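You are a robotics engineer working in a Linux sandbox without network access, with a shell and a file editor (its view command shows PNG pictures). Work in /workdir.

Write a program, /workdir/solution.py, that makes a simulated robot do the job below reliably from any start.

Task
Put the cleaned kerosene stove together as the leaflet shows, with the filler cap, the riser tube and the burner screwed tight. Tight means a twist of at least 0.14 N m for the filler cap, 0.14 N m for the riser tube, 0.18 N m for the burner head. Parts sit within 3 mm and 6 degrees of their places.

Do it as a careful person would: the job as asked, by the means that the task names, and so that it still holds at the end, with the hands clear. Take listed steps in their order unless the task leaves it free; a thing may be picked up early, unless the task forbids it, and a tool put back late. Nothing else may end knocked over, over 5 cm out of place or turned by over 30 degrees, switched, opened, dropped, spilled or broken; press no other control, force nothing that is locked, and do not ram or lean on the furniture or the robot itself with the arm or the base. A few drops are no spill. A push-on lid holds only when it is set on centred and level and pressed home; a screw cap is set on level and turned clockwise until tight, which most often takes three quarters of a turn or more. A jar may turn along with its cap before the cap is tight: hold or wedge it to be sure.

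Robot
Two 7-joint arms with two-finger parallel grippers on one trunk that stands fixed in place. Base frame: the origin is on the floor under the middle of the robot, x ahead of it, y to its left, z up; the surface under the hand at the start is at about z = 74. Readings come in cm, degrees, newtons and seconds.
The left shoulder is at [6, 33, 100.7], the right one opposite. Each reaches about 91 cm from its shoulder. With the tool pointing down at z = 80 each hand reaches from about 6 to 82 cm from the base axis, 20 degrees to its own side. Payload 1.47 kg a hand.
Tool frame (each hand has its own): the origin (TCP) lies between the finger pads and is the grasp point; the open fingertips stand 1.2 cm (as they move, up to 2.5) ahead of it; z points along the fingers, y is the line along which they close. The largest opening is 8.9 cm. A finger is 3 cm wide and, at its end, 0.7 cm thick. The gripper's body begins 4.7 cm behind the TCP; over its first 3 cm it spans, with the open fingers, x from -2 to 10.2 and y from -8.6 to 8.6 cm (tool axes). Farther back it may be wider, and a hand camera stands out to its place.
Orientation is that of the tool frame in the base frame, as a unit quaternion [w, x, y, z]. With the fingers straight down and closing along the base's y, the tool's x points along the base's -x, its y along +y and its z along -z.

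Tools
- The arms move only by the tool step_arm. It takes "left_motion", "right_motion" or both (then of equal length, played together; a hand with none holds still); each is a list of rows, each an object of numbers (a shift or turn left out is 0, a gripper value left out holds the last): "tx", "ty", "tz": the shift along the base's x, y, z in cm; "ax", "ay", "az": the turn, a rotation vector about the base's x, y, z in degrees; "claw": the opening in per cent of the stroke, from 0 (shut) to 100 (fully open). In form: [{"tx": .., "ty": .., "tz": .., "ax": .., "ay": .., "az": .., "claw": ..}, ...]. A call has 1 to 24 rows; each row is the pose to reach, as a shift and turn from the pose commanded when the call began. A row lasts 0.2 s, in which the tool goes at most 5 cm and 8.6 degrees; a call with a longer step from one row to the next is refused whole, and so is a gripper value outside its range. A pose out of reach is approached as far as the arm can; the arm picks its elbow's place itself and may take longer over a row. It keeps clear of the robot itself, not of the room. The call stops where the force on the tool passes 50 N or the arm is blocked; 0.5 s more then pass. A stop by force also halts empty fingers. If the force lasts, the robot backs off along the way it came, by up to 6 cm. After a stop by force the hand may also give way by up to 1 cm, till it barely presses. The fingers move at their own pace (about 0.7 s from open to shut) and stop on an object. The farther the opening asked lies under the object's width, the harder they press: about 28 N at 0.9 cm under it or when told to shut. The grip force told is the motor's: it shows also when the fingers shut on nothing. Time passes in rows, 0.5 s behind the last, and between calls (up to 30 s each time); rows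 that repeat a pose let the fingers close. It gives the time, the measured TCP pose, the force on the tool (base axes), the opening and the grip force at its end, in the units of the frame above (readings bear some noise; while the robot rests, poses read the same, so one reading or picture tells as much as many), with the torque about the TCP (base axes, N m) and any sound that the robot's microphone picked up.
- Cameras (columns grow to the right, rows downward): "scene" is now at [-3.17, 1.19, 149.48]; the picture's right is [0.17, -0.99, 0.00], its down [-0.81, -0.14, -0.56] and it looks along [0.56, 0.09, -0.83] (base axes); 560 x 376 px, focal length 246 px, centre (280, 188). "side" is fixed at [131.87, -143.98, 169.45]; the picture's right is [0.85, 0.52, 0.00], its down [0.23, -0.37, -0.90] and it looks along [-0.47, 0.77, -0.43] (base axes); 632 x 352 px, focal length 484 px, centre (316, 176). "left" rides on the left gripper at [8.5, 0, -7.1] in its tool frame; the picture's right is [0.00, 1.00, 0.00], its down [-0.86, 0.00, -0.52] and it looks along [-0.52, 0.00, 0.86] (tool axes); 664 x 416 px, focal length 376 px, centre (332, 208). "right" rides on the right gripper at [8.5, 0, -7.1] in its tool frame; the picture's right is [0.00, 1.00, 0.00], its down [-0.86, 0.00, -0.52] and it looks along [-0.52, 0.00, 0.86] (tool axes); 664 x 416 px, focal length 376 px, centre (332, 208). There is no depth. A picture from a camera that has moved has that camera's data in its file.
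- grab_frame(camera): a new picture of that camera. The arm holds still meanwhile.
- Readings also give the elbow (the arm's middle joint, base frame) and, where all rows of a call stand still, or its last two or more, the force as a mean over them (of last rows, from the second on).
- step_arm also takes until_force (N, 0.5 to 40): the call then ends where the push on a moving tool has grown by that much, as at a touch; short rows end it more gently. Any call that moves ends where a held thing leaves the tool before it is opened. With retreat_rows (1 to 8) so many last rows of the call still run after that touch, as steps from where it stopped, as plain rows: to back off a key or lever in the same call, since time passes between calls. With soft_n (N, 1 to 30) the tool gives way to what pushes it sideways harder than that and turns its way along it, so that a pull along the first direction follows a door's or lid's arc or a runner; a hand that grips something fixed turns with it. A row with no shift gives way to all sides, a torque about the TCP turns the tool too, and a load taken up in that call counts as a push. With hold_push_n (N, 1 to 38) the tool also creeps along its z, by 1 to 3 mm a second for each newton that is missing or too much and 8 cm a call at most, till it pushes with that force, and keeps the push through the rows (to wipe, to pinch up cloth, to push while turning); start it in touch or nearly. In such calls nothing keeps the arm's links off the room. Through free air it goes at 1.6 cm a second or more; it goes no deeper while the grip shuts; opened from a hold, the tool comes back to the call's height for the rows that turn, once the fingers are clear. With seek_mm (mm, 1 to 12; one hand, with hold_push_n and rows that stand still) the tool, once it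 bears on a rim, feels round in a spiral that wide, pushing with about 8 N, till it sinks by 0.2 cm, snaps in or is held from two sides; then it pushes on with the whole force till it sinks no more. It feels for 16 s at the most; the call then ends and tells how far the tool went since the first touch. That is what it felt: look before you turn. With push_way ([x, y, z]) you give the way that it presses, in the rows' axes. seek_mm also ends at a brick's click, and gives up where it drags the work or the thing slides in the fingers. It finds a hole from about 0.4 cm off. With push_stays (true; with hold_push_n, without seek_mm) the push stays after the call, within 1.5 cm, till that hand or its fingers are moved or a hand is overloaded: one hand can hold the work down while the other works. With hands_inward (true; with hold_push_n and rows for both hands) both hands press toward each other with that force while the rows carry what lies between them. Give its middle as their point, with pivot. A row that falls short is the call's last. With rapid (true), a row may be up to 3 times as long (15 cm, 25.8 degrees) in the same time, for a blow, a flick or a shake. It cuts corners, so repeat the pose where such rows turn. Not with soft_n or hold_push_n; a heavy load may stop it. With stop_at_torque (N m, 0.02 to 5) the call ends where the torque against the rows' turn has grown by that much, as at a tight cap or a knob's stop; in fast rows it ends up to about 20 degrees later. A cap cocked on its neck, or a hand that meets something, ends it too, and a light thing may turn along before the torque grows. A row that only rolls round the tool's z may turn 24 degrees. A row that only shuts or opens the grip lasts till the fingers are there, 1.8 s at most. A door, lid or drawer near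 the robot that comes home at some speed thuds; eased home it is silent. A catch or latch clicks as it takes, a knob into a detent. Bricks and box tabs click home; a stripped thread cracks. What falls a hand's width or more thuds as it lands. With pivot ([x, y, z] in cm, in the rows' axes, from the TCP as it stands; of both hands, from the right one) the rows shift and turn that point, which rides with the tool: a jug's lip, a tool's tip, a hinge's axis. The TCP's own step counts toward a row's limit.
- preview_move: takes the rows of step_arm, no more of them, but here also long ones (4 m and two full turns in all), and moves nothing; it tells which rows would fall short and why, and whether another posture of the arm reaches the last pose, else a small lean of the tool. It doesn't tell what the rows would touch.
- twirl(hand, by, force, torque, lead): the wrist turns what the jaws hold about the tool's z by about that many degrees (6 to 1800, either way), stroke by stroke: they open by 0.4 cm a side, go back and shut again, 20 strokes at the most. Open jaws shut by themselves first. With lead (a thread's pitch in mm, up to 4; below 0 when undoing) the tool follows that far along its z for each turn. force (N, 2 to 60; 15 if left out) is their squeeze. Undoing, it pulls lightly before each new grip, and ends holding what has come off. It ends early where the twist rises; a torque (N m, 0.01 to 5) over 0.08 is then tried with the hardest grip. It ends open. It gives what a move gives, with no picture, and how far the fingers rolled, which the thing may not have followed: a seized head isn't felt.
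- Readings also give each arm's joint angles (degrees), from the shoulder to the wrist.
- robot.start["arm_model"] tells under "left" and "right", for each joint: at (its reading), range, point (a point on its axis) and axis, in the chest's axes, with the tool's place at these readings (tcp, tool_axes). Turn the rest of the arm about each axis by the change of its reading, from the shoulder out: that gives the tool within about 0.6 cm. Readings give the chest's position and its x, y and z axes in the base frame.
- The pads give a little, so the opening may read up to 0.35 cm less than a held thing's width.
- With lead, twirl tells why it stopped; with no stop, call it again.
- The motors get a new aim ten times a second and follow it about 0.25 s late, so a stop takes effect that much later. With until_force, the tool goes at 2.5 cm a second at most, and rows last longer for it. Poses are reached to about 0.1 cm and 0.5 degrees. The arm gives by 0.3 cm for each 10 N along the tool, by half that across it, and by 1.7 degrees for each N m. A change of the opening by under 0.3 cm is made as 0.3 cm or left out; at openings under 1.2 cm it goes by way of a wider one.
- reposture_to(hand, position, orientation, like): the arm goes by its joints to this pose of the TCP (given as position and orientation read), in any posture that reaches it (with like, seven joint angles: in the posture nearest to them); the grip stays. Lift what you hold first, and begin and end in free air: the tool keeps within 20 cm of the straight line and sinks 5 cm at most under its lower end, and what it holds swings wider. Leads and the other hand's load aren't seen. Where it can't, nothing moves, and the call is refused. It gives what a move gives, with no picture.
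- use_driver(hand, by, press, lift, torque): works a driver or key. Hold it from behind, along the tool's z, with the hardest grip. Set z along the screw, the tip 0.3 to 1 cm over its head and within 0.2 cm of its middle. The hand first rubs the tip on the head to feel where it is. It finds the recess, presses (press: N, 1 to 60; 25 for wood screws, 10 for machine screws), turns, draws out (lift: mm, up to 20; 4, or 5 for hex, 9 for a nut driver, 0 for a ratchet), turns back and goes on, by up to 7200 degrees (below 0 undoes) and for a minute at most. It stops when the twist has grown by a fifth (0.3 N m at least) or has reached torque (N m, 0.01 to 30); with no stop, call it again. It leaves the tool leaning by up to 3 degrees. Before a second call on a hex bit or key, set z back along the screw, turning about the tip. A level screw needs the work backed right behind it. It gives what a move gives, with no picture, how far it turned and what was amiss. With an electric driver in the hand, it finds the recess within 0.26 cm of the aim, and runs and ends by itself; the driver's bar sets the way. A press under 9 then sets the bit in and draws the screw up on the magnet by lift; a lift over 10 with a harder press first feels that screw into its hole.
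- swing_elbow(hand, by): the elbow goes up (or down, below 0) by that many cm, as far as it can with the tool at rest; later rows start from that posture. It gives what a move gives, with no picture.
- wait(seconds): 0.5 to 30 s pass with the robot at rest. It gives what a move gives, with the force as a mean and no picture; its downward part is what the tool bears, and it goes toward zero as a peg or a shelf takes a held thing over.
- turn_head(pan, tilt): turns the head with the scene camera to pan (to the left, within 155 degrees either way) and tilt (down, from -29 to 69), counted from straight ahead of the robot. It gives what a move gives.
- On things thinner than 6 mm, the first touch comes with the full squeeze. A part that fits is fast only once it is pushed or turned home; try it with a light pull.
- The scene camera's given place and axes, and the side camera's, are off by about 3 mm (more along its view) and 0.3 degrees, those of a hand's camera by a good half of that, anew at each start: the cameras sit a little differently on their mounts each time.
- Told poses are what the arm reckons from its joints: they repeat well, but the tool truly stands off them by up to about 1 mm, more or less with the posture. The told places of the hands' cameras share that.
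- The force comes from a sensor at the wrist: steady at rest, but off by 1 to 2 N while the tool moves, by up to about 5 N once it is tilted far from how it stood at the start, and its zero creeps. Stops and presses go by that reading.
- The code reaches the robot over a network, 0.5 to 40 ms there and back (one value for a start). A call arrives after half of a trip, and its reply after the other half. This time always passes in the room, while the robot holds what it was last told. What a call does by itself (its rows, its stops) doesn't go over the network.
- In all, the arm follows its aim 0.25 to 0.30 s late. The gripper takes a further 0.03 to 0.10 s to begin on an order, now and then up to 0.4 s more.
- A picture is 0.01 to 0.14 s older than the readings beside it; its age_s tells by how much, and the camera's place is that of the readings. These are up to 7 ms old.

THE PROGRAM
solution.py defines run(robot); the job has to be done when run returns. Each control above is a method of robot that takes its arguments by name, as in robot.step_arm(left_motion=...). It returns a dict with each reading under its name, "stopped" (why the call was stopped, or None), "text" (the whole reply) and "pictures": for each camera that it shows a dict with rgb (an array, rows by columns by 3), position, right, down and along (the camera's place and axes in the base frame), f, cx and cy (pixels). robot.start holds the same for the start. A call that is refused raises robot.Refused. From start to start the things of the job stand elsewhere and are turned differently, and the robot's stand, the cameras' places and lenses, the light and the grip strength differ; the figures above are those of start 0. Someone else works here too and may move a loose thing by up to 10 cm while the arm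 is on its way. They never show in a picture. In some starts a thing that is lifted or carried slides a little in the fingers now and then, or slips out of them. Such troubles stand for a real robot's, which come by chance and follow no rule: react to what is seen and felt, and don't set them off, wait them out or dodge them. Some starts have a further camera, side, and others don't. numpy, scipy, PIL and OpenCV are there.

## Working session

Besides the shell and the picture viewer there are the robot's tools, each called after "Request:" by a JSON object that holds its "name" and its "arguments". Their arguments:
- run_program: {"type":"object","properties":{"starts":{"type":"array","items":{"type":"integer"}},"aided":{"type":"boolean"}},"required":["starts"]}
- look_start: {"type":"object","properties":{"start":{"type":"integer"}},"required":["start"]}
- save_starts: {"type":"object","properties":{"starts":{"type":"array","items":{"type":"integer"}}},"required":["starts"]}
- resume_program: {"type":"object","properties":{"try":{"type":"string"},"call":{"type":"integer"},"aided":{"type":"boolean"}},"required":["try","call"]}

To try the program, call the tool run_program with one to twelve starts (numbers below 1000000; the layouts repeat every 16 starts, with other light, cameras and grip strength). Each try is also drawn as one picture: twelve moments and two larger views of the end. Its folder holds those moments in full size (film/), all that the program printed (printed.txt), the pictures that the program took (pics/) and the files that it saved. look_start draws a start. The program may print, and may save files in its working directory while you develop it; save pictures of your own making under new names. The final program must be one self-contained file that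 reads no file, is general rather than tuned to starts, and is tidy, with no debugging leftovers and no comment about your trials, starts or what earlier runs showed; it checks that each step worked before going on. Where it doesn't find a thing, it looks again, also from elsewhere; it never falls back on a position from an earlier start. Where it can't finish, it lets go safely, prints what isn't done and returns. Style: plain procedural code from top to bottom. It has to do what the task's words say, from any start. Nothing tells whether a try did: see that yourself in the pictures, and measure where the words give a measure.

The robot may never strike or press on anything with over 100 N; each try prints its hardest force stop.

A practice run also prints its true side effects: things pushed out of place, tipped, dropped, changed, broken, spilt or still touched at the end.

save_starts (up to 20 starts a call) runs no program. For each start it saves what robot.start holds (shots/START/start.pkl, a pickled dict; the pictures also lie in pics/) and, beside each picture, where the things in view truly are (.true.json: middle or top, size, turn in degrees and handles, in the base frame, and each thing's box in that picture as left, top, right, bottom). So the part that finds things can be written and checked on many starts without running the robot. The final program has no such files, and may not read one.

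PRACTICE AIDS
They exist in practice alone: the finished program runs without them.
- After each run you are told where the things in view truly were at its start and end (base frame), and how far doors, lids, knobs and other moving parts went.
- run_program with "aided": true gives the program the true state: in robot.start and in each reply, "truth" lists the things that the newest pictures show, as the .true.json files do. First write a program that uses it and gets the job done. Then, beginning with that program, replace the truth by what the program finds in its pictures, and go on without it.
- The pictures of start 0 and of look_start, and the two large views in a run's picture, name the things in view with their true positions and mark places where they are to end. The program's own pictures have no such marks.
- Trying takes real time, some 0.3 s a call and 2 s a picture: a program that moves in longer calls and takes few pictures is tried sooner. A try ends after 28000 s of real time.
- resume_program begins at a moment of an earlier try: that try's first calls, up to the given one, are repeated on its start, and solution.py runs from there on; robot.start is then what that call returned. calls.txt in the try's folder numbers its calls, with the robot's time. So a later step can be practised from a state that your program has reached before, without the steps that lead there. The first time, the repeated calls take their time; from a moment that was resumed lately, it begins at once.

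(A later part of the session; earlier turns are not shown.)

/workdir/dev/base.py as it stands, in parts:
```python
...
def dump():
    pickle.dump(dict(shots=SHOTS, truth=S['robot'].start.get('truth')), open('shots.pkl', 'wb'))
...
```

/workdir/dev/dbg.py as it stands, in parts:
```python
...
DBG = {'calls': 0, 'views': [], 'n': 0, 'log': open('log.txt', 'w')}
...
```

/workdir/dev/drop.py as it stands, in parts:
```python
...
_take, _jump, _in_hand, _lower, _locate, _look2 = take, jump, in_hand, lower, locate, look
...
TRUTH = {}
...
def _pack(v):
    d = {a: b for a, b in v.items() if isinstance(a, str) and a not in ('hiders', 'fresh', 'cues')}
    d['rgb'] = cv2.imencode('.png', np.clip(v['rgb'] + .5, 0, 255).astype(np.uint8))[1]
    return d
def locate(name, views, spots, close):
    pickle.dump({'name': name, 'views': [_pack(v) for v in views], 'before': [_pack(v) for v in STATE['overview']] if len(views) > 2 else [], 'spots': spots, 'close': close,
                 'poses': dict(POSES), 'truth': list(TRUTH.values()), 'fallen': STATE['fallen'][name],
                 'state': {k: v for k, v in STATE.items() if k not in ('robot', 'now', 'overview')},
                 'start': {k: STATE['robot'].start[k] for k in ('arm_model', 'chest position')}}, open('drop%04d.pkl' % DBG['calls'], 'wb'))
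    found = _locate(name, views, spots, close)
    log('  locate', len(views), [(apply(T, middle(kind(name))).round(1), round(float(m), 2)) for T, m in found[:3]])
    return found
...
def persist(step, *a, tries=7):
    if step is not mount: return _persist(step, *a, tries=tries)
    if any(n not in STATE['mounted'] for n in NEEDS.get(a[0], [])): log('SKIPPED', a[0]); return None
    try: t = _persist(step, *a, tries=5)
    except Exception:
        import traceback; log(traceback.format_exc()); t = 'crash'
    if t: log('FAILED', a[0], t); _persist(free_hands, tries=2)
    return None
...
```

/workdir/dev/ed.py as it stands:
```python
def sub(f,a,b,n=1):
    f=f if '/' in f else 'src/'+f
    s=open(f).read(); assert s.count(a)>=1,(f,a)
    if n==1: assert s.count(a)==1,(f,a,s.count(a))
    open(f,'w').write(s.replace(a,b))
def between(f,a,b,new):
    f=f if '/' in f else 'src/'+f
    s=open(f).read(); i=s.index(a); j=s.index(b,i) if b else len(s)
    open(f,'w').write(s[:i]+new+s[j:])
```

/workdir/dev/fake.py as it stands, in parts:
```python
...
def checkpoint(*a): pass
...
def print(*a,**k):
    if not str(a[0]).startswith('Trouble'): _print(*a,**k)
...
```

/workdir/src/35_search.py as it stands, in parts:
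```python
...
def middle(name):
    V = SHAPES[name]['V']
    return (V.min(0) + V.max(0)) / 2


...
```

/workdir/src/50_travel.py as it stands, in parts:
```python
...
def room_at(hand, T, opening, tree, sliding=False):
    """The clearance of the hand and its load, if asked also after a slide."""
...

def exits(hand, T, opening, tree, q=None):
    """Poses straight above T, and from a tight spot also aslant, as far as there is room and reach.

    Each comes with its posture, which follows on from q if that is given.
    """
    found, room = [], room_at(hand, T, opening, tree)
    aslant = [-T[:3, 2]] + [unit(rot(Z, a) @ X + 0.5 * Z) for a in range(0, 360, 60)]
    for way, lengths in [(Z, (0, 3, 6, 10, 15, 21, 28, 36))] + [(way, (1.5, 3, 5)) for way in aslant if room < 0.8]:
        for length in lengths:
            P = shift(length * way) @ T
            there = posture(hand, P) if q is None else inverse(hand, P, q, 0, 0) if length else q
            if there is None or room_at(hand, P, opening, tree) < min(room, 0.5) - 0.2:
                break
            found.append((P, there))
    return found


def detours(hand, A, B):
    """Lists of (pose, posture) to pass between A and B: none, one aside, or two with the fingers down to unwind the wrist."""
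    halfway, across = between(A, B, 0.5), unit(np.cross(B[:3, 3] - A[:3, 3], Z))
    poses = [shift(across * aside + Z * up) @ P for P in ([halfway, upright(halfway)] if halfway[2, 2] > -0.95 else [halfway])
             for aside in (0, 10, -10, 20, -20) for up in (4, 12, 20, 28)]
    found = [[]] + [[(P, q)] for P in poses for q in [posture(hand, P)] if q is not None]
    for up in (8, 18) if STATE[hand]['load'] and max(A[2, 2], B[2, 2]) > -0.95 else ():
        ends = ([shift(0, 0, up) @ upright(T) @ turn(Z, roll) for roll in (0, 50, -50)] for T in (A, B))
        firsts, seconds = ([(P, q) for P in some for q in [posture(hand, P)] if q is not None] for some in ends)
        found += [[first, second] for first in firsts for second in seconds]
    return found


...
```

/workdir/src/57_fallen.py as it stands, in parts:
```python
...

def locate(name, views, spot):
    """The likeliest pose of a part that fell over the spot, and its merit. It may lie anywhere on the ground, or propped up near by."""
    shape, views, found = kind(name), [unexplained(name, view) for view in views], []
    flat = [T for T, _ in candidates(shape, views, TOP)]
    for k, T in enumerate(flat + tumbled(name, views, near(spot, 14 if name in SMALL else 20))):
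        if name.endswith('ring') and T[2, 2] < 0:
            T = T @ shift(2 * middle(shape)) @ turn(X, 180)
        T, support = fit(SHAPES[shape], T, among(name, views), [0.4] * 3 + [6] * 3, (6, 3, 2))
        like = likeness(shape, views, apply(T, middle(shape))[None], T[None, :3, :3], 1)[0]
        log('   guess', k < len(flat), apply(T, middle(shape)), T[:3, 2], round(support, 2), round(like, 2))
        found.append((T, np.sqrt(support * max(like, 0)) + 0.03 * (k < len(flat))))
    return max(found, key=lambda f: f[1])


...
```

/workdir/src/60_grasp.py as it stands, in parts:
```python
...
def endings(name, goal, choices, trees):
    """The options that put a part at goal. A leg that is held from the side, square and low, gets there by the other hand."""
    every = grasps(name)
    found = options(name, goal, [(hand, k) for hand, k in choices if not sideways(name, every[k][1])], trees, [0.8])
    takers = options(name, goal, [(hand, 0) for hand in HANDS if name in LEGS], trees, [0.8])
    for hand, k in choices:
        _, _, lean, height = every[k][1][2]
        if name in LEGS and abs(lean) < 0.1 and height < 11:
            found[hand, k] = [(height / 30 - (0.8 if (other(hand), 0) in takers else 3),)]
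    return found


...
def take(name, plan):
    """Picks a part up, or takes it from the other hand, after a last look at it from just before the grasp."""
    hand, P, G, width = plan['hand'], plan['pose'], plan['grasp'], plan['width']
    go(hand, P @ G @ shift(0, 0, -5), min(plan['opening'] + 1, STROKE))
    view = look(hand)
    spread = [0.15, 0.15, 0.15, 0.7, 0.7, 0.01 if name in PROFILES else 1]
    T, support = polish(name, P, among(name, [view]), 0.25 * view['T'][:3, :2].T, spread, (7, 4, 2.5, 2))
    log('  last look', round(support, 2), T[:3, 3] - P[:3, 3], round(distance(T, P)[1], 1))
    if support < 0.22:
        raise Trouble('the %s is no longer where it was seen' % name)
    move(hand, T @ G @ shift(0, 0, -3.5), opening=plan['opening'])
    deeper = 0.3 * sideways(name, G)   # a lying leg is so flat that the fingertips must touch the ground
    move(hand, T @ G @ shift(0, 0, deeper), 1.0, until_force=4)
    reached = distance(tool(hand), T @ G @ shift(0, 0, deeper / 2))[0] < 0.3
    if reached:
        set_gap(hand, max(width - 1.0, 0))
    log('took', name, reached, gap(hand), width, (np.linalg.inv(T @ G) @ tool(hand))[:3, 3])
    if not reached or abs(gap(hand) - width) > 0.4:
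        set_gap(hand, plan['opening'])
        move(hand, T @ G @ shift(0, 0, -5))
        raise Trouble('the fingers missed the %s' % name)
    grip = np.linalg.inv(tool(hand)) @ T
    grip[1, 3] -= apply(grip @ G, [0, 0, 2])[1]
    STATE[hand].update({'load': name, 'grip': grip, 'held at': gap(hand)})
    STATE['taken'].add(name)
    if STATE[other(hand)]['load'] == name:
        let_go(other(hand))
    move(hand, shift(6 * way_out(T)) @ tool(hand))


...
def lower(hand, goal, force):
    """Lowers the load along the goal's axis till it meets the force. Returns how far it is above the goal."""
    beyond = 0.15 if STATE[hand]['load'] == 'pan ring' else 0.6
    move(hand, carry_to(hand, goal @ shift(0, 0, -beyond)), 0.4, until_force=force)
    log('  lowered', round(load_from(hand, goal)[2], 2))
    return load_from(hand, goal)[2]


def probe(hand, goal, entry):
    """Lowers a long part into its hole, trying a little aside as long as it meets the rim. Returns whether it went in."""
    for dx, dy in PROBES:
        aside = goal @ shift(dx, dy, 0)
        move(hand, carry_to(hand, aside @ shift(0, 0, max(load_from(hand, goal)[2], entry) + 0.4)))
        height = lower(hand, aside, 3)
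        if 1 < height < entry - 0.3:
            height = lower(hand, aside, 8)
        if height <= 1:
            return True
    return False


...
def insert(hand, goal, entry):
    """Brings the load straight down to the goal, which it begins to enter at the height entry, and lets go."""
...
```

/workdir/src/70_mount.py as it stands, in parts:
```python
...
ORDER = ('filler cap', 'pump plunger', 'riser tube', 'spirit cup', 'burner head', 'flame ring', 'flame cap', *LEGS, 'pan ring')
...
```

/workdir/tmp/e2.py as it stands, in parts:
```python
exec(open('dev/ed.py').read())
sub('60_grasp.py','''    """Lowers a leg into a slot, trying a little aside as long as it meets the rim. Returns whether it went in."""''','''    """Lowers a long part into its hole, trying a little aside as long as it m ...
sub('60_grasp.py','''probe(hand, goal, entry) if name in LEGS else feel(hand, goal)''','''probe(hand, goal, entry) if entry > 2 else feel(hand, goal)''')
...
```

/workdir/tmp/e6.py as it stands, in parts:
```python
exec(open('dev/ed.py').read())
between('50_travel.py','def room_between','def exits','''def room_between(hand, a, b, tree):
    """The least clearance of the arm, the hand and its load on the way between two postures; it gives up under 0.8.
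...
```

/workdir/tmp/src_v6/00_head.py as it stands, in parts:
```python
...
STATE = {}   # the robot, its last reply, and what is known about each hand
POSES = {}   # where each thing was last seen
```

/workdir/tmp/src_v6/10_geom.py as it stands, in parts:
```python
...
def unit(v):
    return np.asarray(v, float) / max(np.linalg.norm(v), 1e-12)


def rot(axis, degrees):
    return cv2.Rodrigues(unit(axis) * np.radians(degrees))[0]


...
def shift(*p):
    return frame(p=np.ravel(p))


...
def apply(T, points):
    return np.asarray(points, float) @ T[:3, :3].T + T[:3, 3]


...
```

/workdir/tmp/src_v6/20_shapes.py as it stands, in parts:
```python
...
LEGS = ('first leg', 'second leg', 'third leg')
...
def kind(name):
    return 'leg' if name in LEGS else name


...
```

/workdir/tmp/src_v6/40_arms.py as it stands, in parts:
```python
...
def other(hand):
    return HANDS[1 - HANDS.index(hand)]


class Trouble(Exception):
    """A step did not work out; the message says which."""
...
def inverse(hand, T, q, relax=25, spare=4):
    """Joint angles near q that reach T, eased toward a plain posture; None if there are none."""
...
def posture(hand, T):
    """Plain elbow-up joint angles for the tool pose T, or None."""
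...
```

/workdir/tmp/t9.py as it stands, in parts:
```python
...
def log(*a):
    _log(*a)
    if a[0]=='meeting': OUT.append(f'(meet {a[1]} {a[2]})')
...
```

```bash
cd /workdir && cat src/70_mount.py src/80_run.py
```

```text
# ------------------------------------------------------------------ mounting

ORDER = ('filler cap', 'pump plunger', 'riser tube', 'spirit cup', 'burner head', 'flame ring', 'flame cap', *LEGS, 'pan ring')
RISER = CENTRE_NECK @ shift(0, 0, 0.05)
BURNER = RISER @ shift(0, 0, 3.68)
# For each part: its place in the tank's frame, how far above that it first meets what takes it,
# and how far above that it comes to rest when it is only set on.
SEATS = {'filler cap': (FILLER_NECK, 1.0, 0.52), 'pump plunger': (PUMP_MOUTH @ shift(0, 0, -3.96), 3.96, 0),
         'riser tube': (RISER, 0.95, 0.48), 'spirit cup': (RISER @ shift(0, 0, 3.4), 1.29, 0),
         'burner head': (BURNER, 1.01, 0.42), 'flame ring': (BURNER @ shift(0, 0, 3.48), 1.4, 0),
         'flame cap': (BURNER @ shift(0, 0, 4.2), 0.7, 0), 'pan ring': (shift(0, 0, 19.22), 1.41, 0),
         **{name: (place @ shift(0, 0, -3.5), 3.5, 0) for name, place in zip(LEGS, SOCKETS)}}
TWISTS = {'filler cap': 0.14, 'riser tube': 0.14, 'burner head': 0.18}
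PITCH = 0.15


def seat(name):
    return POSES['tank'] @ SEATS[name][0]


def rest_on_seat(name):
    return seat(name) @ shift(0, 0, SEATS[name][2])


def lookout(hand, name, P, rolls):
    """A tool pose that holds the load above P, turned by one of the rolls, with the seat in view; None if there is none."""
    entry, rest = SEATS[name][1:]
    hover = entry - rest + np.clip(0.8 + 1.6 * np.abs(SHAPES[kind(name)]['V'][:, 1]).max(), slack(name) + 1, 5.5)
    tree = cKDTree(obstacles(hand))
    for ahead, back in ((0, 0), (0, 3), (4, 6), (-4, 6), (8, 9), (-8, 9)):
        for roll in rolls:
            T = carry_to(hand, P @ turn(Z, roll) @ shift(0, 0, hover)) @ shift(ahead, 0, -back)
            x, y, depth = apply(np.linalg.inv(T @ STATE[hand]['mount']) @ seat(name), [0, 0, entry])
            if abs(x) < 0.7 * depth and abs(y) < 0.42 * depth and room_at(hand, T, gap(hand), tree) > 0.9 and not mishaps(hand, T):
                q = posture(hand, T)
                if q is not None and arm_clearance(hand, q, tree) > 1:
                    return T
    return None


def aim(hand, name):
    """Hovers over the seat and looks at it and the load from two sides. Returns the pose at which the load will rest."""
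    for _ in range(3):
        engage(hand)
        ways, views = ways_to_put(hand, rest_on_seat(name)), []
        for rolls in ((70, -70, 45, -45, 25, -25), (0,)) if ways else ():
            T = lookout(hand, name, ways[0], rolls)
            if T is not None:
                go(hand, T)
                views.append(look(hand))
                if in_hand(hand, views[-1]) < 0.22:
                    raise Trouble('the %s is not seen in the fingers' % name)
        if not views:
            raise Trouble('the %s cannot be brought to its place as it is held' % name)
        place = np.linalg.inv(POSES['tank']) @ ways[0]
        if find_stove(views):
            return POSES['tank'] @ place
        seek_stove()
    raise Trouble('the place of the %s was not found' % name)


def put(hand, name):
    """Sets the load onto its seat and lets go."""
    goal = aim(hand, name)
    insert(hand, goal, SEATS[name][1] - SEATS[name][2])
    POSES[name] = goal
    STATE['mounted'].append(name)


def inspect(name, views):
    """Checks by sight that a part sits straight and centred on its seat. Returns how high above it."""
    place = np.linalg.inv(POSES['tank']) @ POSES[name]
    if not find_stove(views, name):
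        seek_stove()
        raise Trouble('the stove has been moved')
    expected = POSES['tank'] @ place
    POSES[name], support = refit(name, expected, views)
    off = np.linalg.inv(seat(name)) @ POSES[name]
    askew = angle(off[:3, 2], Z) if name in PROFILES else distance(off, np.eye(4))[1]
    log('CHECK', name, round(support, 2), off[:3, 3], round(askew, 1))
    centred = np.linalg.norm(off[:2, 3]) < (0.2 if name == 'pan ring' else 0.32)
    raised = off[2, 3] - SEATS[name][2]
    if support < 0.25 or not centred or raised > 0.3 or askew > (5.5 if raised > 0 else 9):
        STATE['mounted'].remove(name)
        raise Trouble('the %s does not sit in its place' % name)
    if name in PROFILES:
        POSES[name] = expected
    return off[2, 3]


def holds(hand, tree):
    """The ways to hold the tank by a leg's socket or by the empty pump tube, as (ease, tool pose, width)."""
    ways = []
    for roll in (0, 180):
        for lean in (5, 15, 25, 35, 50, 65):
            tip = shift(0.6 - 1.544 * np.cos(np.radians(lean)), 0, -1.7) @ turn(Y, -lean) @ turn(X, 180) @ turn(Z, roll)
            ways += [(place @ tip @ shift(0, 0, -fingertip(1.2)), 1.2) for place in SOCKETS]
    if 'pump plunger' not in STATE['mounted']:
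        ways += [(PUMP_MOUTH @ grasp('tank', (2.14, -0.9, 0.7, ()), lean, roll), 2.14)
                 for lean in (-40, 0, 40) for roll in range(0, 360, 45)]
    ways = [(ease(hand, POSES['tank'] @ T, (width + 1.8, width + 0.5), tree), POSES['tank'] @ T, width) for T, width in ways]
    return [way for way in ways if way[0] is not None]


def plan_turning(name):
    """Chooses the hand that turns a part, its first grasp, how far it can turn, and how the other hand holds the tank."""
    grip, tree, plans = GRIPS[name][0], cKDTree(things(name)), []
    turned = [grasp(name, grip, 0, -roll) for roll in range(0, 360, 15)]
    for hand in HANDS:
        merits = [ease(hand, seat(name) @ G, (grip[0] + 0.9, grip[0]), tree) for G in turned]
        usable = [(k, seat(name) @ G, posture(hand, seat(name) @ G)) for k, G in enumerate(turned) if merits[k] is not None]
        for merit, hold, width in holds(other(hand), tree):
            arm, scores = cKDTree(arm_points(other(hand), posture(other(hand), hold), width + 1.8)), np.full(len(turned), -9.0)
            for k, T, q in usable:
                room = min(arm_clearance(hand, q, arm), *(clearance(shift(0, 0, up) @ T, grip[0] + 2, arm.data) for up in (0, 6, 14)))
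                scores[k] = merits[k] + 0.1 * min(room, 3) if room > 1.2 else -9
            for steps in (12, 10, 8, 6, 4):
                least = np.min([np.roll(scores, -k) for k in range(steps + 1)], 0)
                plans.append((merit + least.max() + steps / 20, hand, turned[np.argmax(least)], 15 * steps, hold, width))
    best = max(plans, key=lambda plan: plan[0], default=[-9])
    if best[0] < -5:
        raise Trouble('the tank cannot be held while the %s is turned' % name)
    log('turning', round(best[0], 2), best[1], round(heading((seat(name) @ best[2])[:3, 0])), best[3], best[4][:3, 3], best[4][:3, 2], best[5])
    return best[1:]


def hold_tank(hand, T, width):
    """Shuts the hand on the tank at T, after a look at the tank from close by."""
    engage(hand)
    own = np.linalg.inv(POSES['tank']) @ T
    go(hand, T @ shift(0, 0, -5), width + 4)
    if not find_stove([look(hand)]):
        raise Trouble('the tank is no longer where it was seen')
    T = POSES['tank'] @ own
    move(hand, T @ shift(0, 0, -3), opening=width + 1.8)
    STATE[hand]['holds tank'] = True
    move(hand, T, 1.0, until_force=4)
    set_gap(hand, width - 0.9)
    if abs(gap(hand) - width) > 0.4:
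        raise Trouble('the fingers missed the tank')


def release_tank(hand):
    set_gap(hand, gap(hand) + 1.8)
    move(hand, tool(hand) @ shift(0, 0, -5))
    STATE[hand]['holds tank'] = False


def twist(hand):
    return reading(hand, 'wrist_torque')[2]


def roll(hand, degrees, pace, **options):
    """Rolls the tool about its own z at pace degrees a row; clockwise from above. Returns why it was stopped, or None."""
    shares = np.linspace(0, 1, int(abs(degrees) / pace) + 2)[1:]
    return play(hand, [row(spin=tool(hand)[:3, 2] * degrees * share) for share in shares], **options)['stopped']


def stroke(hand, span, pace, wanted):
    """Turns what the jaws hold clockwise by span, or till it resists with the wanted twist.

    Returns how far it went and the twist that it met.
    """
    start, zero, felt = tool(hand), twist(hand), [0.0]
    resisted = roll(hand, span, pace, stop_at_torque=0.1)
    while resisted and distance(start, tool(hand))[1] < span + 5 and np.mean(felt[-2:]) < wanted and felt[-1] < 1.15 * wanted:
        play(hand, [row(spin=(0, 0, -2))] * 2)
        felt.append(twist(hand) - zero)
        resisted = len(felt) < 20 and max(felt[-3:]) > 0.05
    log('   twist', np.array(felt[1:]))
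    return distance(start, tool(hand))[1], max(np.mean(felt[-2:]), felt[-1] / 1.15)


def tighten(name):
    """Screws a part that sits on its stud tight, stroke by stroke, while the other hand holds the tank."""
    hand, G, span, *hold = plan_turning(name)
    width, wanted, views, met = GRIPS[name][0][0], 1.4 * TWISTS[name], [], [0]
    hold_tank(other(hand), *hold)
    for aside in (-min(span, 90), 0):
        go(hand, seat(name) @ shift(0, 0, 6) @ turn(Z, aside) @ G, width + 2)
        views.append(look(hand))
    inspect(name, views)
    height = (np.linalg.inv(seat(name)) @ POSES[name])[2, 3]
    move(hand, seat(name) @ shift(0, 0, height + 2) @ G, opening=width + 0.9)
    while height > -0.5 and len(met) < 30 and met[-1] < wanted and sum(felt > 1.1 * TWISTS[name] for felt in met) < 3:
        move(hand, seat(name) @ shift(0, 0, max(height, 0)) @ G)
        set_gap(hand, width - 1)
        if abs(gap(hand) - width) > 0.4:
            break
        free = height - PITCH * span / 360 > SEATS[name][2] - 0.36
        turned, felt = stroke(hand, span if free else min(span, 135), 20 if free else 6, wanted)
        height, met = height - PITCH * turned / 360, met + [felt]
        POSES[name] = seat(name) @ shift(0, 0, max(height, 0))
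        set_gap(hand, width + 0.9)
        if felt < wanted:
            roll(hand, -turned, 22)
    set_gap(hand, width + 0.9)
    move(hand, shift(0, 0, 6) @ tool(hand))
    engage(other(hand))
    release_tank(other(hand))
    log('tightened', name, np.array(met), 'height', round(height, 2))
    if max(met) < 1.1 * TWISTS[name]:
        raise Trouble('the %s is not tight' % name)
    POSES[name] = seat(name)


def pick_up(name):
    """Finds a part and takes it so that it can be put in its place, if need be after setting it down anew."""
    for _ in range(3):
        sight(name)
        plan, place = route(name, rest_on_seat(name))
        log('plan', plan['hand'], round(plan['merit'], 2), plan['width'], round(plan['opening'], 1), 'tilt', round(angle((plan['pose'] @ plan['grasp'])[:3, 2], -Z)), 'lean', grasps(name)[plan['number']][0], place is not None)
        STATE['tried'][name, plan['hand'], plan['number']] += 1
        engage(plan['hand'])
        take(name, plan)
        if place is None:
            return plan['hand']
        lay_down(plan['hand'], [place] + places_to_lay(name))
    raise Trouble('the %s could not be turned the right way up' % name)


def mount(name):
    """Takes a part, from wherever it is, to its place on the stove, fixes it there and checks it."""
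    if name not in STATE['mounted']:
        hand = next((hand for hand in HANDS if STATE[hand]['load'] == name), None) or pick_up(name)
        put(hand_over(hand) if sideways(name, STATE[hand]['grip']) else hand, name)
        checkpoint('put ' + name)
    if name in TWISTS:
        tighten(name)
    if inspect(name, look_at(name)) > 0.3:
        raise Trouble('the %s is not home' % name)
    checkpoint('done ' + name)
# ------------------------------------------------------------------- the job


def free_hands():
    """Lays down what the hands hold and lets go of the tank."""
    for hand in HANDS:
        if STATE[hand]['holds tank']:
            park(other(hand))
            release_tank(hand)
        if STATE[hand]['load']:
            lay_down(hand, places_to_lay(STATE[hand]['load']))


def persist(step, *arguments, tries=7):
    """Does a step, again and again if there is trouble. Returns the last trouble, or None once it has worked."""
    for attempt in range(tries):
        try:
            if attempt % 3 == 0 or any(STATE[hand]['holds tank'] for hand in HANDS):
                free_hands()
            step(*arguments)
            return None
        except (Trouble, STATE['robot'].Refused) as trouble:
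            print('Trouble: %s.' % trouble)
            log('TROUBLE', trouble)
            last = trouble
    return last


def clear_hands():
    for hand in HANDS:
        park(hand)


def run(robot):
    STATE.update(robot=robot, now=robot.start, clutter=NOTHING, surveys=0, mounted=[], taken=set(), fallen={}, lost=set(), tried=Counter(), engaged='right')
    for hand in HANDS:
        STATE[hand] = {'bias': np.eye(4), 'mount': TOLD_MOUNT[hand], 'sent': told_pose(hand), 'missed': [],
                       'load': None, 'holds tank': False}
    for hand in HANDS:
        move(hand, shift(0, 0, max(0, 108 - tool(hand)[2, 3])) @ tool(hand))
    left = list(ORDER)
    trouble = persist(survey, tries=4)
    checkpoint('surveyed')
    while left and not trouble:
        trouble = persist(mount, left[0])
        if not trouble:
            left.pop(0)
    persist(clear_hands, tries=3)
    print('Not done: %s.' % ', '.join(left) if left else 'The stove is put together.')
```

```bash
cd /workdir && cp -r src tmp/src_v7 && cat dev/ed.py && cat tmp/t15.py && cat tmp/t9.py && cat dev/fake.py && cat dev/L
```

```text
def sub(f,a,b,n=1):
    f=f if '/' in f else 'src/'+f
    s=open(f).read(); assert s.count(a)>=1,(f,a)
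    if n==1: assert s.count(a)==1,(f,a,s.count(a))
    open(f,'w').write(s.replace(a,b))
def between(f,a,b,new):
    f=f if '/' in f else 'src/'+f
    s=open(f).read(); i=s.index(a); j=s.index(b,i) if b else len(s)
    open(f,'w').write(s[:i]+new+s[j:])
import sys
argv=sys.argv[:]; __name__='x'
exec(open('/workdir/dev/fake.py').read())
for a in argv[1:]:
    s,k=a.split(':'); d=pickle.load(open(f'/workdir/runs/030_start{s}/drop{k}.pkl','rb')); name=d['name']
    P,c,st=pickle.load(open(f'/workdir/tmp/scene{int(s)%16}.pkl','rb')); st.update(d['start'])
    POSES.clear(); POSES.update(d['poses']); STATE.update(d['state']); r=Fake(st); STATE['robot']=r; OUT.clear()
    r.q={h:posture(h,PARKED[h]) for h in HANDS}; STATE['now']=r.reply(); STATE['lost']=set()
    for h in HANDS: STATE[h].update({'bias':np.eye(4),'sent':told_pose(h),'load':None})
    POSES[name]=pickle.load(open(f'tmp/leg_{s}_{k}.pkl','rb'))
    print(a,persist(mount,name,tries=4),' '.join(OUT))
import sys
argv=sys.argv[:]; __name__='x'
exec(open('/workdir/dev/fake.py').read())
_log=log
def log(*a):
    _log(*a)
    if a[0]=='meeting': OUT.append(f'(meet {a[1]} {a[2]})')
_ho=hand_over
def hand_over(hand):
    _g=globals()['go']
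    def g(h,T,o=None):
        _g(h,T,o)
        if h==hand: OUT.append(f"{T[:3,3].round()} z{T[:3,2].round(1)} x{T[2,0]:.0f} q{reading(h,'joint angles').round()}")
    globals()['go']=g
    try: return _ho(hand)
    finally: globals()['go']=_g
for s in eval(argv[1]):
    rng=np.random.default_rng(s+int(argv[2]))
    leg=LEGS[rng.integers(3)]
    def change(name):
        while True:
            spot=POSES['tank'][:2,3]+(rot(Z,rng.uniform(0,360))@X)[:2]*rng.uniform(11,22)
            T=laid(name,spot,rot(Z,rng.uniform(0,360))@rests('leg')[rng.integers(2)])
            if cKDTree(things(name)).query(apply(T,POINTS['leg']))[0].min()>0.3 and T[2,3]<74.5 and spot[0]>27: break
        POSES[name]=T; STATE['fallen'][name]=(T,T); OUT.append(f'{name} at {spot.round()} h{heading(T[:3,2]):.0f}')
    print(trial(s,change,[leg]),flush=True)
# kinematic stand-in for the robot: tests planning and travel, with perfect perception
exec(open('/workdir/dev/data.py').read())
import traceback, os
OUT=[]; VERB=os.environ.get('VERB')
def log(*a):
    if a[0] in ('TROUBLE',): OUT.append('\n   !! '+str(a[1]))
    if a[0]=='plan' and (a[2]<0.2 or a[-1] or VERB): OUT.append(f"[{CUR[0][:7]} {a[1][0]} m{a[2]} w{a[3]} t{a[6]} L{a[8]}{' VIA'*a[9]}]")
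    if a[0]=='turning': OUT.append(f"<{a[2][0]}{a[4]}>")
def note(*a): pass
def checkpoint(*a): pass
CUR=['']
class Fake:
    class Refused(Exception): pass
    def __init__(s,st):
        s.start=st; s.q={h:np.array(st[h+'_joint angles'],float) for h in HANDS}; s.g={h:8.89 for h in HANDS}; s.w={h:0 for h in HANDS}; s.t=0; s.n=0; s.low={}
    def reply(s,stopped=None):
        r={'stopped':stopped,'text':'','time_s':s.t}; s.n+=1
        for h in HANDS:
            T=forward(h,s.q[h])[0]
            r.update({h+'_position':T[:3,3],h+'_orientation':np.roll(Rotation.from_matrix(T[:3,:3]).as_quat(),1),h+'_finger_gap':s.g[h],h+'_joint angles':s.q[h].copy(),h+'_force':np.zeros(3),h+'_wrist_torque':np.zeros(3)})
        return r
    def step_arm(s,left_motion=None,right_motion=None,**o):
        h='left' if left_motion else 'right'; rows=left_motion or right_motion; T0=forward(h,s.q[h])[0]; s.t+=.5+.2*len(rows)
        assert len(rows)<=24
        for r in rows:
            T=frame(Rotation.from_rotvec([r['ax'],r['ay'],r['az']],degrees=True).as_matrix()@T0[:3,:3],T0[:3,3]+[r['tx'],r['ty'],r['tz']])
            q=inverse(h,T,s.q[h],0,0)
            if q is None: OUT.append(f'\n   ~~ row falls short {CUR[0]} {h} {T[:3,3].round()} {s.q[h].round()} '+' '.join(f.name for f in traceback.extract_stack()[-6:-3])); break
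            s.q[h]=q
            if 'claw' in r: s.g[h]=max(r['claw']*STROKE/100,min(s.w[h],s.g[h]))
        if 'until_force' not in o and 'stop_at_torque' not in o and 'tank' in POSES:
            ot=arm_points(other(h),s.q[other(h)],s.g[other(h)])
            c=min(clearance(shift(0,0,50)@forward(h,s.q[h])[0],s.g[h],ot+50*Z)+1,arm_clearance(h,s.q[h],cKDTree(ot))+1)
            if c<1.1: OUT.append(f'\n   ~~ arms close {c:.1f} {CUR[0]} {h} {forward(h,s.q[h])[0][:3,3].round()} {forward(other(h),s.q[other(h)])[0][:3,3].round()} hand {clearance(forward(h,s.q[h])[0],s.g[h],ot):.1f} '+' '.join(f.name for f in traceback.extract_stack()[-8:-4]))
        return s.reply()
    def preview_move(s,**a): return {'text':''}
    def reposture_to(s,hand,position,orientation,like):
        P=np.array([forward(hand,s.q[hand]+(np.array(like)-s.q[hand])*t)[0][:3,3] for t in np.linspace(0,1,25)])
        if cKDTree(np.linspace(P[0],P[-1],50)).query(P)[0].max()>20 or min(P[0,2],P[-1,2])-P[:,2].min()>5: OUT.append('\n  ~~ corridor')
        if like[3]>165: OUT.append(f'(q4 {like[3]:.0f} {CUR[0][:6]})')
        s.t+=1+np.abs(np.array(like)-s.q[hand]).max()/60; s.q[hand]=np.array(like); return s.reply()
def look(hand): return {'hiders':[],'T':tool(hand),'hand':hand,'tool':tool(hand)}
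def in_hand(*a): return 1
def find_stove(*a): return True
def refit(name,T,views): return T,1
def polish(name,T,*a): return T,1
def candidates(name,views,spots): return [(POSES[CUR[0]],1)]
def among(name,views): return views
def survey():
    for h in HANDS: overview(h)
_take,_hold,_stroke,_letgo=take,hold_tank,stroke,let_go
def take(name,plan): STATE['robot'].w[plan['hand']]=plan['width']; _take(name,plan)
def hold_tank(hand,T,w): STATE['robot'].w[hand]=w; STATE['robot'].w[other(hand)]=GRIPS[CUR[0]][0][0]; _hold(hand,T,w)
def stroke(hand,span,pace,wanted):
    t,f=_stroke(hand,span,pace,wanted); return t,0.3*((np.linalg.inv(seat(CUR[0]))@POSES[CUR[0]])[2,3]<0.1)
def let_go(hand):
    n=STATE[hand]['load']; move(hand,shift(0,0,.5)@tool(hand)); _letgo(hand)
_mount=mount
def mount(name): CUR[0]=name; _mount(name)
def trial(s,change=None,order=None):
    global ORDER
    P,c,st=pickle.load(open(f'/workdir/tmp/scene{s}.pkl','rb'))
    POSES.clear(); POSES.update(P); OUT.clear(); r=Fake(st); t0=time.time()
    STATE.update(robot=r,clutter=np.r_[c,NOTHING],surveys=0,mounted=[],taken=set(),fallen={},lost=set(),tried=Counter(),engaged='right'); STATE['now']=r.reply()
    for h in HANDS: STATE[h]={'bias':np.eye(4),'mount':TOLD_MOUNT[h],'sent':told_pose(h),'missed':[],'load':None,'holds tank':False}
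    for h in HANDS: move(h,shift(0,0,max(0,108-tool(h)[2,3]))@tool(h))
    if not order: survey()
    for name in ORDER:
        if order and name not in order:
            if ORDER.index(name)>ORDER.index(order[-1]): break
            POSES[name]=seat(name); STATE['mounted'].append(name); continue
        if change: change(name)
        if persist(mount,name,tries=3): OUT.append('\n   FAILED '+name); r.q={h:posture(h,PARKED[h]) for h in HANDS}; STATE['now']=r.reply(); [STATE[h].update({'load':None,'holds tank':False}) for h in HANDS]; POSES[name]=seat(name); STATE['mounted']=list(ORDER[:ORDER.index(name)+1])
    persist(clear_hands)
    return f'{s}: sim {r.t:.0f}s {r.n} calls cpu {time.time()-t0:.0f}s '+' '.join(OUT)
_go=go
def go(hand,T,opening=None):
    try: _go(hand,T,opening)
    except Trouble as e:
        tree=cKDTree(obstacles(hand))
        r=exits(hand,tool(hand),gap(hand),tree,reading(hand,'joint angles')); f=exits(hand,T,opening or gap(hand),tree)
        g=lambda c:[(round(float(P[2,3]),1),round(float(room_at(hand,P,gap(hand),tree)),2),round(float(arm_clearance(hand,q,tree)),1)) for P,q in c]
        OUT.append(f"\n   GO FAIL {[x.name for x in traceback.extract_stack()[-4:-1]]} from {tool(hand)[:3,3].round(1)} {tool(hand)[:3,2].round(2)} {reading(hand,'joint angles').round()} to {T[:3,3].round(1)} {T[:3,2].round(2)} {posture(hand,T)}\n      rises {g(r)}\n      falls {g(f)}")
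        raise
_print=print
def print(*a,**k):
    if not str(a[0]).startswith('Trouble'): _print(*a,**k)
if __name__=='__main__':
    for s in eval(sys.argv[1]): print(trial(s),flush=True)
#!/bin/bash
# condensed log: L RUN [pattern-from]
f=$(ls -d /workdir/runs/$1*| head -1)/log.txt
awk -v from="$2" 'BEGIN{on=(from=="")} !on && $0~from{on=1} /^[0-9]+ (step|repo|look)/{n=$1; if(on && $0~/stopped|fell|short/ && $0!~/changed by as much|torque grew/) print substr($0,1,200); next} on && !/twist \[\]/{print n, substr($0,1,170)}' $f
```

```bash
cd /workdir; grep -h "CHECK.*leg" runs/02[5-9]*/log.txt runs/030*/log.txt | awk '{print $4}' | sort | uniq -c; grep -h -B3 "CHECK.*leg" runs/02[5-9]*/log.txt | head -0; grep -h "lowered" runs/025*/log.txt | awk '{print $2}' | sort -n | uniq -c | tr '\n' ';'
```

```text
      1 0.05
      1 0.27
      1 0.5
      2 0.53
      1 0.57
      1 0.62
      1 0.63
      1 0.65
      1 0.66
      3 0.67
      1 0.68
      1 0.69
      2 0.7
      3 0.71
      2 0.72
      4 0.73
      4 0.74
      7 0.75
      5 0.76
      1 0.77
      2 0.78
      1 0.8
      2 -0.24;      1 -0.23;      1 -0.22;      1 -0.17;      1 -0.15;      1 -0.14;      5 -0.13;      3 -0.12;      4 -0.11;      3 -0.1;      4 -0.09;      2 -0.08;      4 -0.07;      4 -0.06;      8 -0.05;      8 -0.04;      3 -0.03;      4 -0.02;      4 -0.01;      1 0.0;      4 0.01;      2 0.02;      2 0.03;      2 0.04;      6 0.05;      2 0.08;      1 0.09;      1 0.11;      1 0.15;      1 0.21;      1 0.27;      1 0.34;      1 0.91;      1 3.67;      1 3.69;
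```

```bash
cd /workdir && grep -h -B8 -A1 "lowered 0.91\|lowered 0.34\|lowered 0.27" runs/025*/log.txt | cut -c1-200; for f in runs/02[5-9]*/log.txt runs/030*/log.txt; do grep -h -A14 "lowered 0.[4-9]" $f | grep "lowered\|CHECK\|checkpoint put" | sed "s|^|$f |" | cut -c1-150; done
```

```text
385 look left
in hand 0.62 [-0.04 -0.   -0.02] [-0.22 -0.82  0.03]
386 repo l  p[53.21 14.41 98.56] f[ 0.5  0.  -0.3] m[ 0.01  0.07 -0.01] g4.87/22 
387 look left
in hand 0.62 [-0.    0.    0.01] [ 0.   -0.08  0.04]
  seen tank 0.48 [53.14 14.23 79.45] tilt 0.0 -169.9
388 step l  p[53.23 14.27 98.52] f[ 0.4 -0.3 -0.1] m[0.05 0.04 0.  ] g4.87/22 
389 step l {'until_force': 7} p[53.22 14.29 92.76] f[0.4 0.  0.2] m[0.03 0.06 0.  ] g4.83/22 stopped in row 17 (left hand): the force on the tool changed by as much as was asked; the 
  lowered 0.34
390 step l {'hold_push_n': 9, 'seek_mm': 4} p[53.16 14.41 92.17] f[-0.1  0.2  0.9] m[0.   0.01 0.  ] g4.83/22 stopped in row 4 (left hand): it sank and bears again, or is held from two sides; the comm
--
142 repo l  p[42.66 19.57 95.38] f[ 0.4 -0.1 -0.8] m[0.05 0.03 0.03] g2.35/25 
143 look left
in hand 0.67 [-0. -0.  0.] [0.01 0.1  0.01]
  seen tank 0.49 [42.38 12.56 79.3 ] tilt 0.0 86.8
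144 repo l  p[43.   25.85 95.18] f[-0.1  0.2 -0.5] m[ 0.   -0.02 -0.01] g2.35/24 
145 step l  p[43.02 25.75 92.12] f[-0.1  0.1 -0.4] m[ 0.01 -0.01  0.  ] g2.35/24 
146 step l  p[43.03 25.74 92.14] f[ 0.   0.2 -0.6] m[ 0.01 -0.01  0.  ] g2.35/25 
147 step l {'until_force': 7} p[42.84 22.08 87.81] f[ 1.8  0.1 -1.5] m[ 0.05 -0.05  0.07] g2.35/25 stopped in row 17 (left hand): the force on the tool changed by as much as was asked; the 
  lowered 0.27
148 step l {'hold_push_n': 9, 'seek_mm': 4} p[42.67 20.57 87.58] f[ 0.2  0.6 -0.2] m[0.07 0.02 0.02] g2.35/25 stopped in row 4 (left hand): it sank and bears again, or is held from two sides; the comm
--
372 look right
in hand 0.54 [ 0.04 -0.   -0.06] [-0.1  -0.34 -0.05]
373 repo r  p[49.7   4.33 98.91] f[ 1.3 -1.5 -0.8] m[0.2  0.18 0.1 ] g4.83/28 
374 look right
in hand 0.48 [-0.01 -0.    0.01] [-0.3   0.3  -0.23]
  seen tank 0.3 [50.28  4.52 79.4 ] tilt 0.0 -11.8
375 step r  p[49.82  4.23 98.99] f[ 1.1 -1.3 -0.6] m[0.18 0.16 0.09] g4.83/28 
376 step r {'until_force': 7} p[49.75  4.3  93.63] f[ 1.1 -1.5 -0.7] m[0.21 0.19 0.1 ] g4.83/28 stopped in row 16 (right hand): the force on the tool changed by as much as was asked; the
  lowered 0.91
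377 step r {'hold_push_n': 9, 'seek_mm': 4} p[49.64  4.03 92.44] f[ 0.6 -1.4  0.4] m[0.21 0.15 0.12] g4.83/27 stopped in row 4 (right hand): it sank and bears again, or is held from two sides; the com
runs/025_start47/log.txt   lowered 0.91
runs/025_start47/log.txt == checkpoint put flame ring call 379 t 744.5 19:49:40
runs/025_start47/log.txt CHECK flame ring 0.44 [ 0.13 -0.   -0.1 ] 5.0
runs/030_start50/log.txt   lowered 0.84
runs/030_start50/log.txt == checkpoint put second leg call 276 t 644.9 22:43:57
runs/030_start50/log.txt CHECK second leg 0.27 [-0.22  0.03 -0.14] 0.5
```

```bash
cd /workdir && python3 - <<'P'
exec(open('dev/ed.py').read())
between('50_travel.py','def exits(','def detours(','''def exits(hand, T, opening, tree, q=None):
    """Poses straight above T, and from a tight spot also aslant, as far as there is room and reach.

    Each comes with its posture, which follows on from q if that is given.
    """
    found, room = [], room_at(hand, T, opening, tree)
    aslant = [-T[:3, 2]] + [unit(rot(Z, a) @ X + 0.5 * Z) for a in range(0, 360, 60)]
    for way, lengths in [(Z, (0, 3, 6, 10, 15, 21, 28, 36))] + [(way, (1.5, 3, 5, 8)) for way in aslant]:
        for length in lengths:
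            P = shift(length * way) @ T
            there = posture(hand, P) if q is None else inverse(hand, P, q, 0, 0) if length else q
            if there is None or room_at(hand, P, opening, tree) < min(room, 0.5) - 0.2:
                break
            found.append((P, there))
        if way is Z and room >= 0.8 and len(found) >= 3:
            break
    return found


''')
sub('60_grasp.py',"""        if name in LEGS and abs(lean) < 0.1 and height < 11:
            found[hand, k] = [(height / 30 - (0.8 if (other(hand), 0) in takers else 3),)]""",
"""        if (other(hand), 0) in takers and abs(lean) < 0.1 and height < 11:
            found[hand, k] = [(height / 30 - 0.8,)]""")
sub('60_grasp.py',"""        if 1 < height < entry - 0.3:
            height = lower(hand, aside, 8)
        if height <= 1:""","""        if 0.6 < height < entry - 0.3:
            height = lower(hand, aside, 8)
        if height <= 0.6:""")
sub('70_mount.py',"if support < 0.25 or not centred","if support < (0.38 if name in LEGS else 0.25) or not centred")
sub('60_grasp.py',"    if support < 0.22:\n        raise Trouble('the %s is no longer","    if support < 0.2:\n        raise Trouble('the %s is no longer")
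sub('80_run.py',"""    left = list(ORDER)
    trouble = persist(survey, tries=4)
    checkpoint('surveyed')
    while left and not trouble:
        trouble = persist(mount, left[0])
        if not trouble:
            left.pop(0)
""","""    left = list(ORDER)
    if not persist(survey, tries=4):
        checkpoint('surveyed')
        assemble(left)
""")
sub('80_run.py',"def clear_hands():","""def assemble(left):
    \"\"\"Mounts the parts in order and strikes each off the list. A leg that will not go on may wait for the other legs.\"\"\"
    postponed = set()
    while left:
        name = left[0]
        if not persist(mount, name):
            left.remove(name)
        elif name in LEGS and left[1] in LEGS and name not in postponed:
            postponed.add(name)
            left.insert(-2, left.pop(0)) if False else left.insert(len(left) - 2, left.pop(0))
        else:
            return


def clear_hands():""")
sub('80_run.py',"left.insert(-2, left.pop(0)) if False else left.insert(len(left) - 2, left.pop(0))","left.insert(-1, left.pop(0))")
between('dev/drop.py','def locate(',"NEEDS =",'''def locate(name, views, spot):
    pickle.dump({'name': name, 'views': [_pack(v) for v in views], 'before': [_pack(v) for v in STATE['overview']] if len(views) > 2 else [], 'spot': spot,
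                 'poses': dict(POSES), 'truth': list(TRUTH.values()), 'fallen': STATE['fallen'][name],
                 'state': {k: v for k, v in STATE.items() if k not in ('robot', 'now', 'overview')},
                 'start': {k: STATE['robot'].start[k] for k in ('arm_model', 'chest position')}}, open('drop%04d.pkl' % DBG['calls'], 'wb'))
    T, m = _locate(name, views, spot)
    log('  locate', len(views), apply(T, middle(kind(name))).round(1), round(float(m), 2))
    return T, m
''')
P
python3 - <<'P'
l=['a','b','c','pan']; l.insert(-1,l.pop(0)); print(l)
P
cat dev/data.py | head -30
export OMP_NUM_THREADS=1; (timeout 560 python3 tmp/t15.py 61:0077 56:0070 50:0075 53:0077 48:0073 > tmp/o1.txt 2>&1 &) ; timeout 560 python3 tmp/t9.py "range(0,8)" 0 > tmp/o2.txt 2>&1; cut -c1-260 tmp/o1.txt; echo; cut -c1-260 tmp/o2.txt
```

```text
['b', 'c', 'a', 'pan']
import sys; sys.path.insert(0,'/workdir/dev')
import numpy as np, cv2, pickle, glob, json, time
from vz import sheet
np.set_printoptions(precision=2,suppress=True,linewidth=170)
for f in sorted(glob.glob('/workdir/src/*.py')): exec(compile(open(f).read(),f,'exec'))
def survey_views(s):
    f=sorted(glob.glob(f'/workdir/runs/009_start{s}/views.pkl')+glob.glob(f'/workdir/runs/010_start{s}/views.pkl'))[0]
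    V=pickle.load(open(f,'rb'))
    if isinstance(V,tuple): V=V[0]
    for v in V: v['rgb']=v['rgb'].astype(np.float32); v['cues']={}; v['fresh']=np.ones_like(v['rgb'][...,0])
    return V
def true_things(s):
    th={}
    for f in sorted(glob.glob(f'/workdir/shots/{s%16}/pics/*.true.json')):
        for t in json.load(open(f))['things']: th[(t['name'],tuple(t['centre']))]=t
    return list(th.values())
def overlay(view,items,c=None,half=None,scale=3,gamma=0.7,spacing=3):
    pts=[outline({**view,'hiders':view['hiders']+[o for o in items if o[1] is not T and len(o[0]['V'])>100 and view.get('mutual')]},s,T,spacing) for s,T in items]
    allp=np.vstack([p[1] for p in pts]+[np.zeros((0,2))])
    if len(allp)==0: allp=np.array([[332,208.]])
    if c is None: c=(allp.min(0)+allp.max(0))/2
    if half is None: half=(allp.max(0)-allp.min(0))/2+10
    half=np.ones(2)*half
    if scale>20: scale=scale/(2*half.max())
    M=np.array([[scale,0,scale*(half[0]-c[0])],[0,scale,scale*(half[1]-c[1])]])
    im=cv2.warpAffine(view['rgb'].astype(np.float32),M,(int(2*half[0]*scale),int(2*half[1]*scale)),flags=cv2.INTER_CUBIC)
    im=(255*(np.clip(im,0,255)/255.)**gamma).astype(np.uint8)
    for own,u,n,con in pts:
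        for q,cc in zip(u@M[:,:2].T+M[:,2],con):
            cv2.circle(im,(int(q[0]*16),int(q[1]*16)),12,(0,255,0) if cc else (255,0,255),-1,cv2.LINE_AA,4)
61:0077 the right hand did not get through [first l r m0.06 w0.98 t0 L90 VIA] 
   GO FAIL ['mount', 'pick_up', 'lay_down'] from [34.2  8.4 82.3] [-0. -0. -1.] [ 56.  17.  -0. 120.  -0.  42. -43.] to [55.9 13.6 81.5] [-0.  0. -1.] [43.01 52.81  0.   63.22  0.   63.96 88.01]
      rises [(82.3, 1.52, 7.3), (83.8, 0.56, 8.0), (83.0, 0.33, 7.6), (83.0, 0.5, 6.6), (83.0, 1.01, 6.7), (83.7, 0.98, 6.0), (84.6, 0.51, 5.3), (83.0, 2.0, 7.9), (83.7, 2.64, 8.5), (84.6, 2.8, 9.3), (85.9, 2.8, 10.5), (83.0, 1.64, 7.6), (83.7, 1.84, 8.0), (84
      falls [(81.5, 2.42, 2.2), (84.5, 2.42, 2.7), (87.5, 2.42, 2.2), (91.5, 2.42, 3.0), (96.5, 2.42, 5.8)] 
   !! the right hand did not get through 
   !! there is no room to hand the first leg over 
   !! there is no room to hand the first leg over 
   GO FAIL ['persist', 'free_hands', 'lay_down'] from [34.2  8.4 82.3] [-0. -0. -1.] [ 56.  17.  -0. 120.  -0.  42. -43.] to [26.2  5.7 80.7] [ 0.  0. -1.] [ 66.65   9.27  -4.26 135.33   1.19  35.42 151.47]
      rises [(82.3, 1.52, 7.3), (83.8, 0.56, 8.0), (83.0, 0.33, 7.6), (83.0, 0.5, 6.6), (83.0, 1.01, 6.7), (83.7, 0.98, 6.0), (84.6, 0.51, 5.3), (83.0, 2.0, 7.9), (83.7, 2.64, 8.5), (84.6, 2.8, 9.3), (85.9, 2.8, 10.5), (83.0, 1.64, 7.6), (83.7, 1.84, 8.0), (84
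      falls [(80.7, 2.38, 8.4), (83.7, 2.8, 10.7), (86.7, 2.8, 14.0), (90.7, 2.8, 14.0), (95.7, 2.8, 14.0), (101.7, 2.8, 14.0), (108.7, 2.8, 14.0), (116.7, 2.8, 14.7)] 
   !! the right hand did not get through
56:0070 None [first l l m-0.06 w0.98 t38 L55 VIA] (q4 174 first ) [first l r m-0.56 w0.98 t0 L90]
50:0075 None [first l l m0.2 w0.98 t40 L55 VIA] [first l l m-0.55 w0.98 t0 L90]
53:0077 there is no way to take the first leg 
   !! there is no way to take the first leg 
   !! there is no way to take the first leg 
   !! there is no way to take the first leg 
   !! there is no way to take the first leg
48:0073 there is no way to take the first leg 
   !! there is no way to take the first leg 
   !! there is no way to take the first leg 
   !! there is no way to take the first leg 
   !! there is no way to take the first leg

0: sim 75s 43 calls cpu 15s third leg at [29.  6.] h24 [third l r m-0.68 w0.98 t0 L90] (meet 77 -0.27) [38. -4. 92.] z[ 0.   0.7 -0.7] x1 q[  31.  -12.   -2.  148.   67.   42. -113.]
1: sim 115s 67 calls cpu 28s second leg at [55. -2.] h72 [second  l m-0.04 w0.98 t35 L55 VIA] [second  l m-0.34 w0.98 t0 L90] (meet 54 -0.3) [ 37. -10.  94.] z[ 0.7  0.  -0.7] x-1 q[ 68.   4.  -1. 125. -60.  49. -71.]
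2: sim 81s 45 calls cpu 13s third leg at [32. -2.] h158 [third l l m-0.57 w0.98 t0 L90] (meet 58 -0.27) [ 39.  21. 102.] z[-0.6 -0.4 -0.7] x-1 q[  3.   5.   0. 107.  24. 106.  32.]
3: sim 114s 64 calls cpu 29s third leg at [36.  9.] h121 [third l l m-0.17 w0.98 t35 L125 VIA] [third l r m-0.29 w0.98 t0 L90] (meet 64 -0.24) [ 39.  -0. 102.] z[-0.7  0.  -0.7] x-1 q[ 31.  31.   1.  72.  24. 116.  35.]
4: sim 71s 43 calls cpu 13s third leg at [28. 16.] h75 [third l r m-0.79 w0.98 t0 L90] (meet 49 -0.28) [38. -6. 96.] z[-0.   0.7 -0.7] x1 q[  27.  -20.   -3.  147.   58.   48. -105.]
5: sim 39s 18 calls cpu 13s third leg at [66. 18.] h57 
   !! there is no way to take the third leg 
   !! there is no way to take the third leg 
   !! there is no way to take the third leg 
   FAILED third leg
6: sim 111s 61 calls cpu 29s second leg at [71. 13.] h-27 [second  l m0.13 w0.98 t0 L90 VIA] [second  r m-0.3 w0.98 t0 L90] (meet 93 -0.21) [38. -1. 95.] z[ 0.   0.7 -0.7] x-1 q[ 35. -13.  -2. 145.  65.  41.  74.]
7: sim 108s 65 calls cpu 29s third leg at [74.  1.] h171 [third l r m-0.05 w0.98 t0 L90 VIA] [third l l m-0.3 w0.98 t0 L90] (meet 93 -0.2) [39.  0. 95.] z[-0.7 -0.  -0.7] x-1 q[ 31.  32.   1.  81.  23. 106.  31.]
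```

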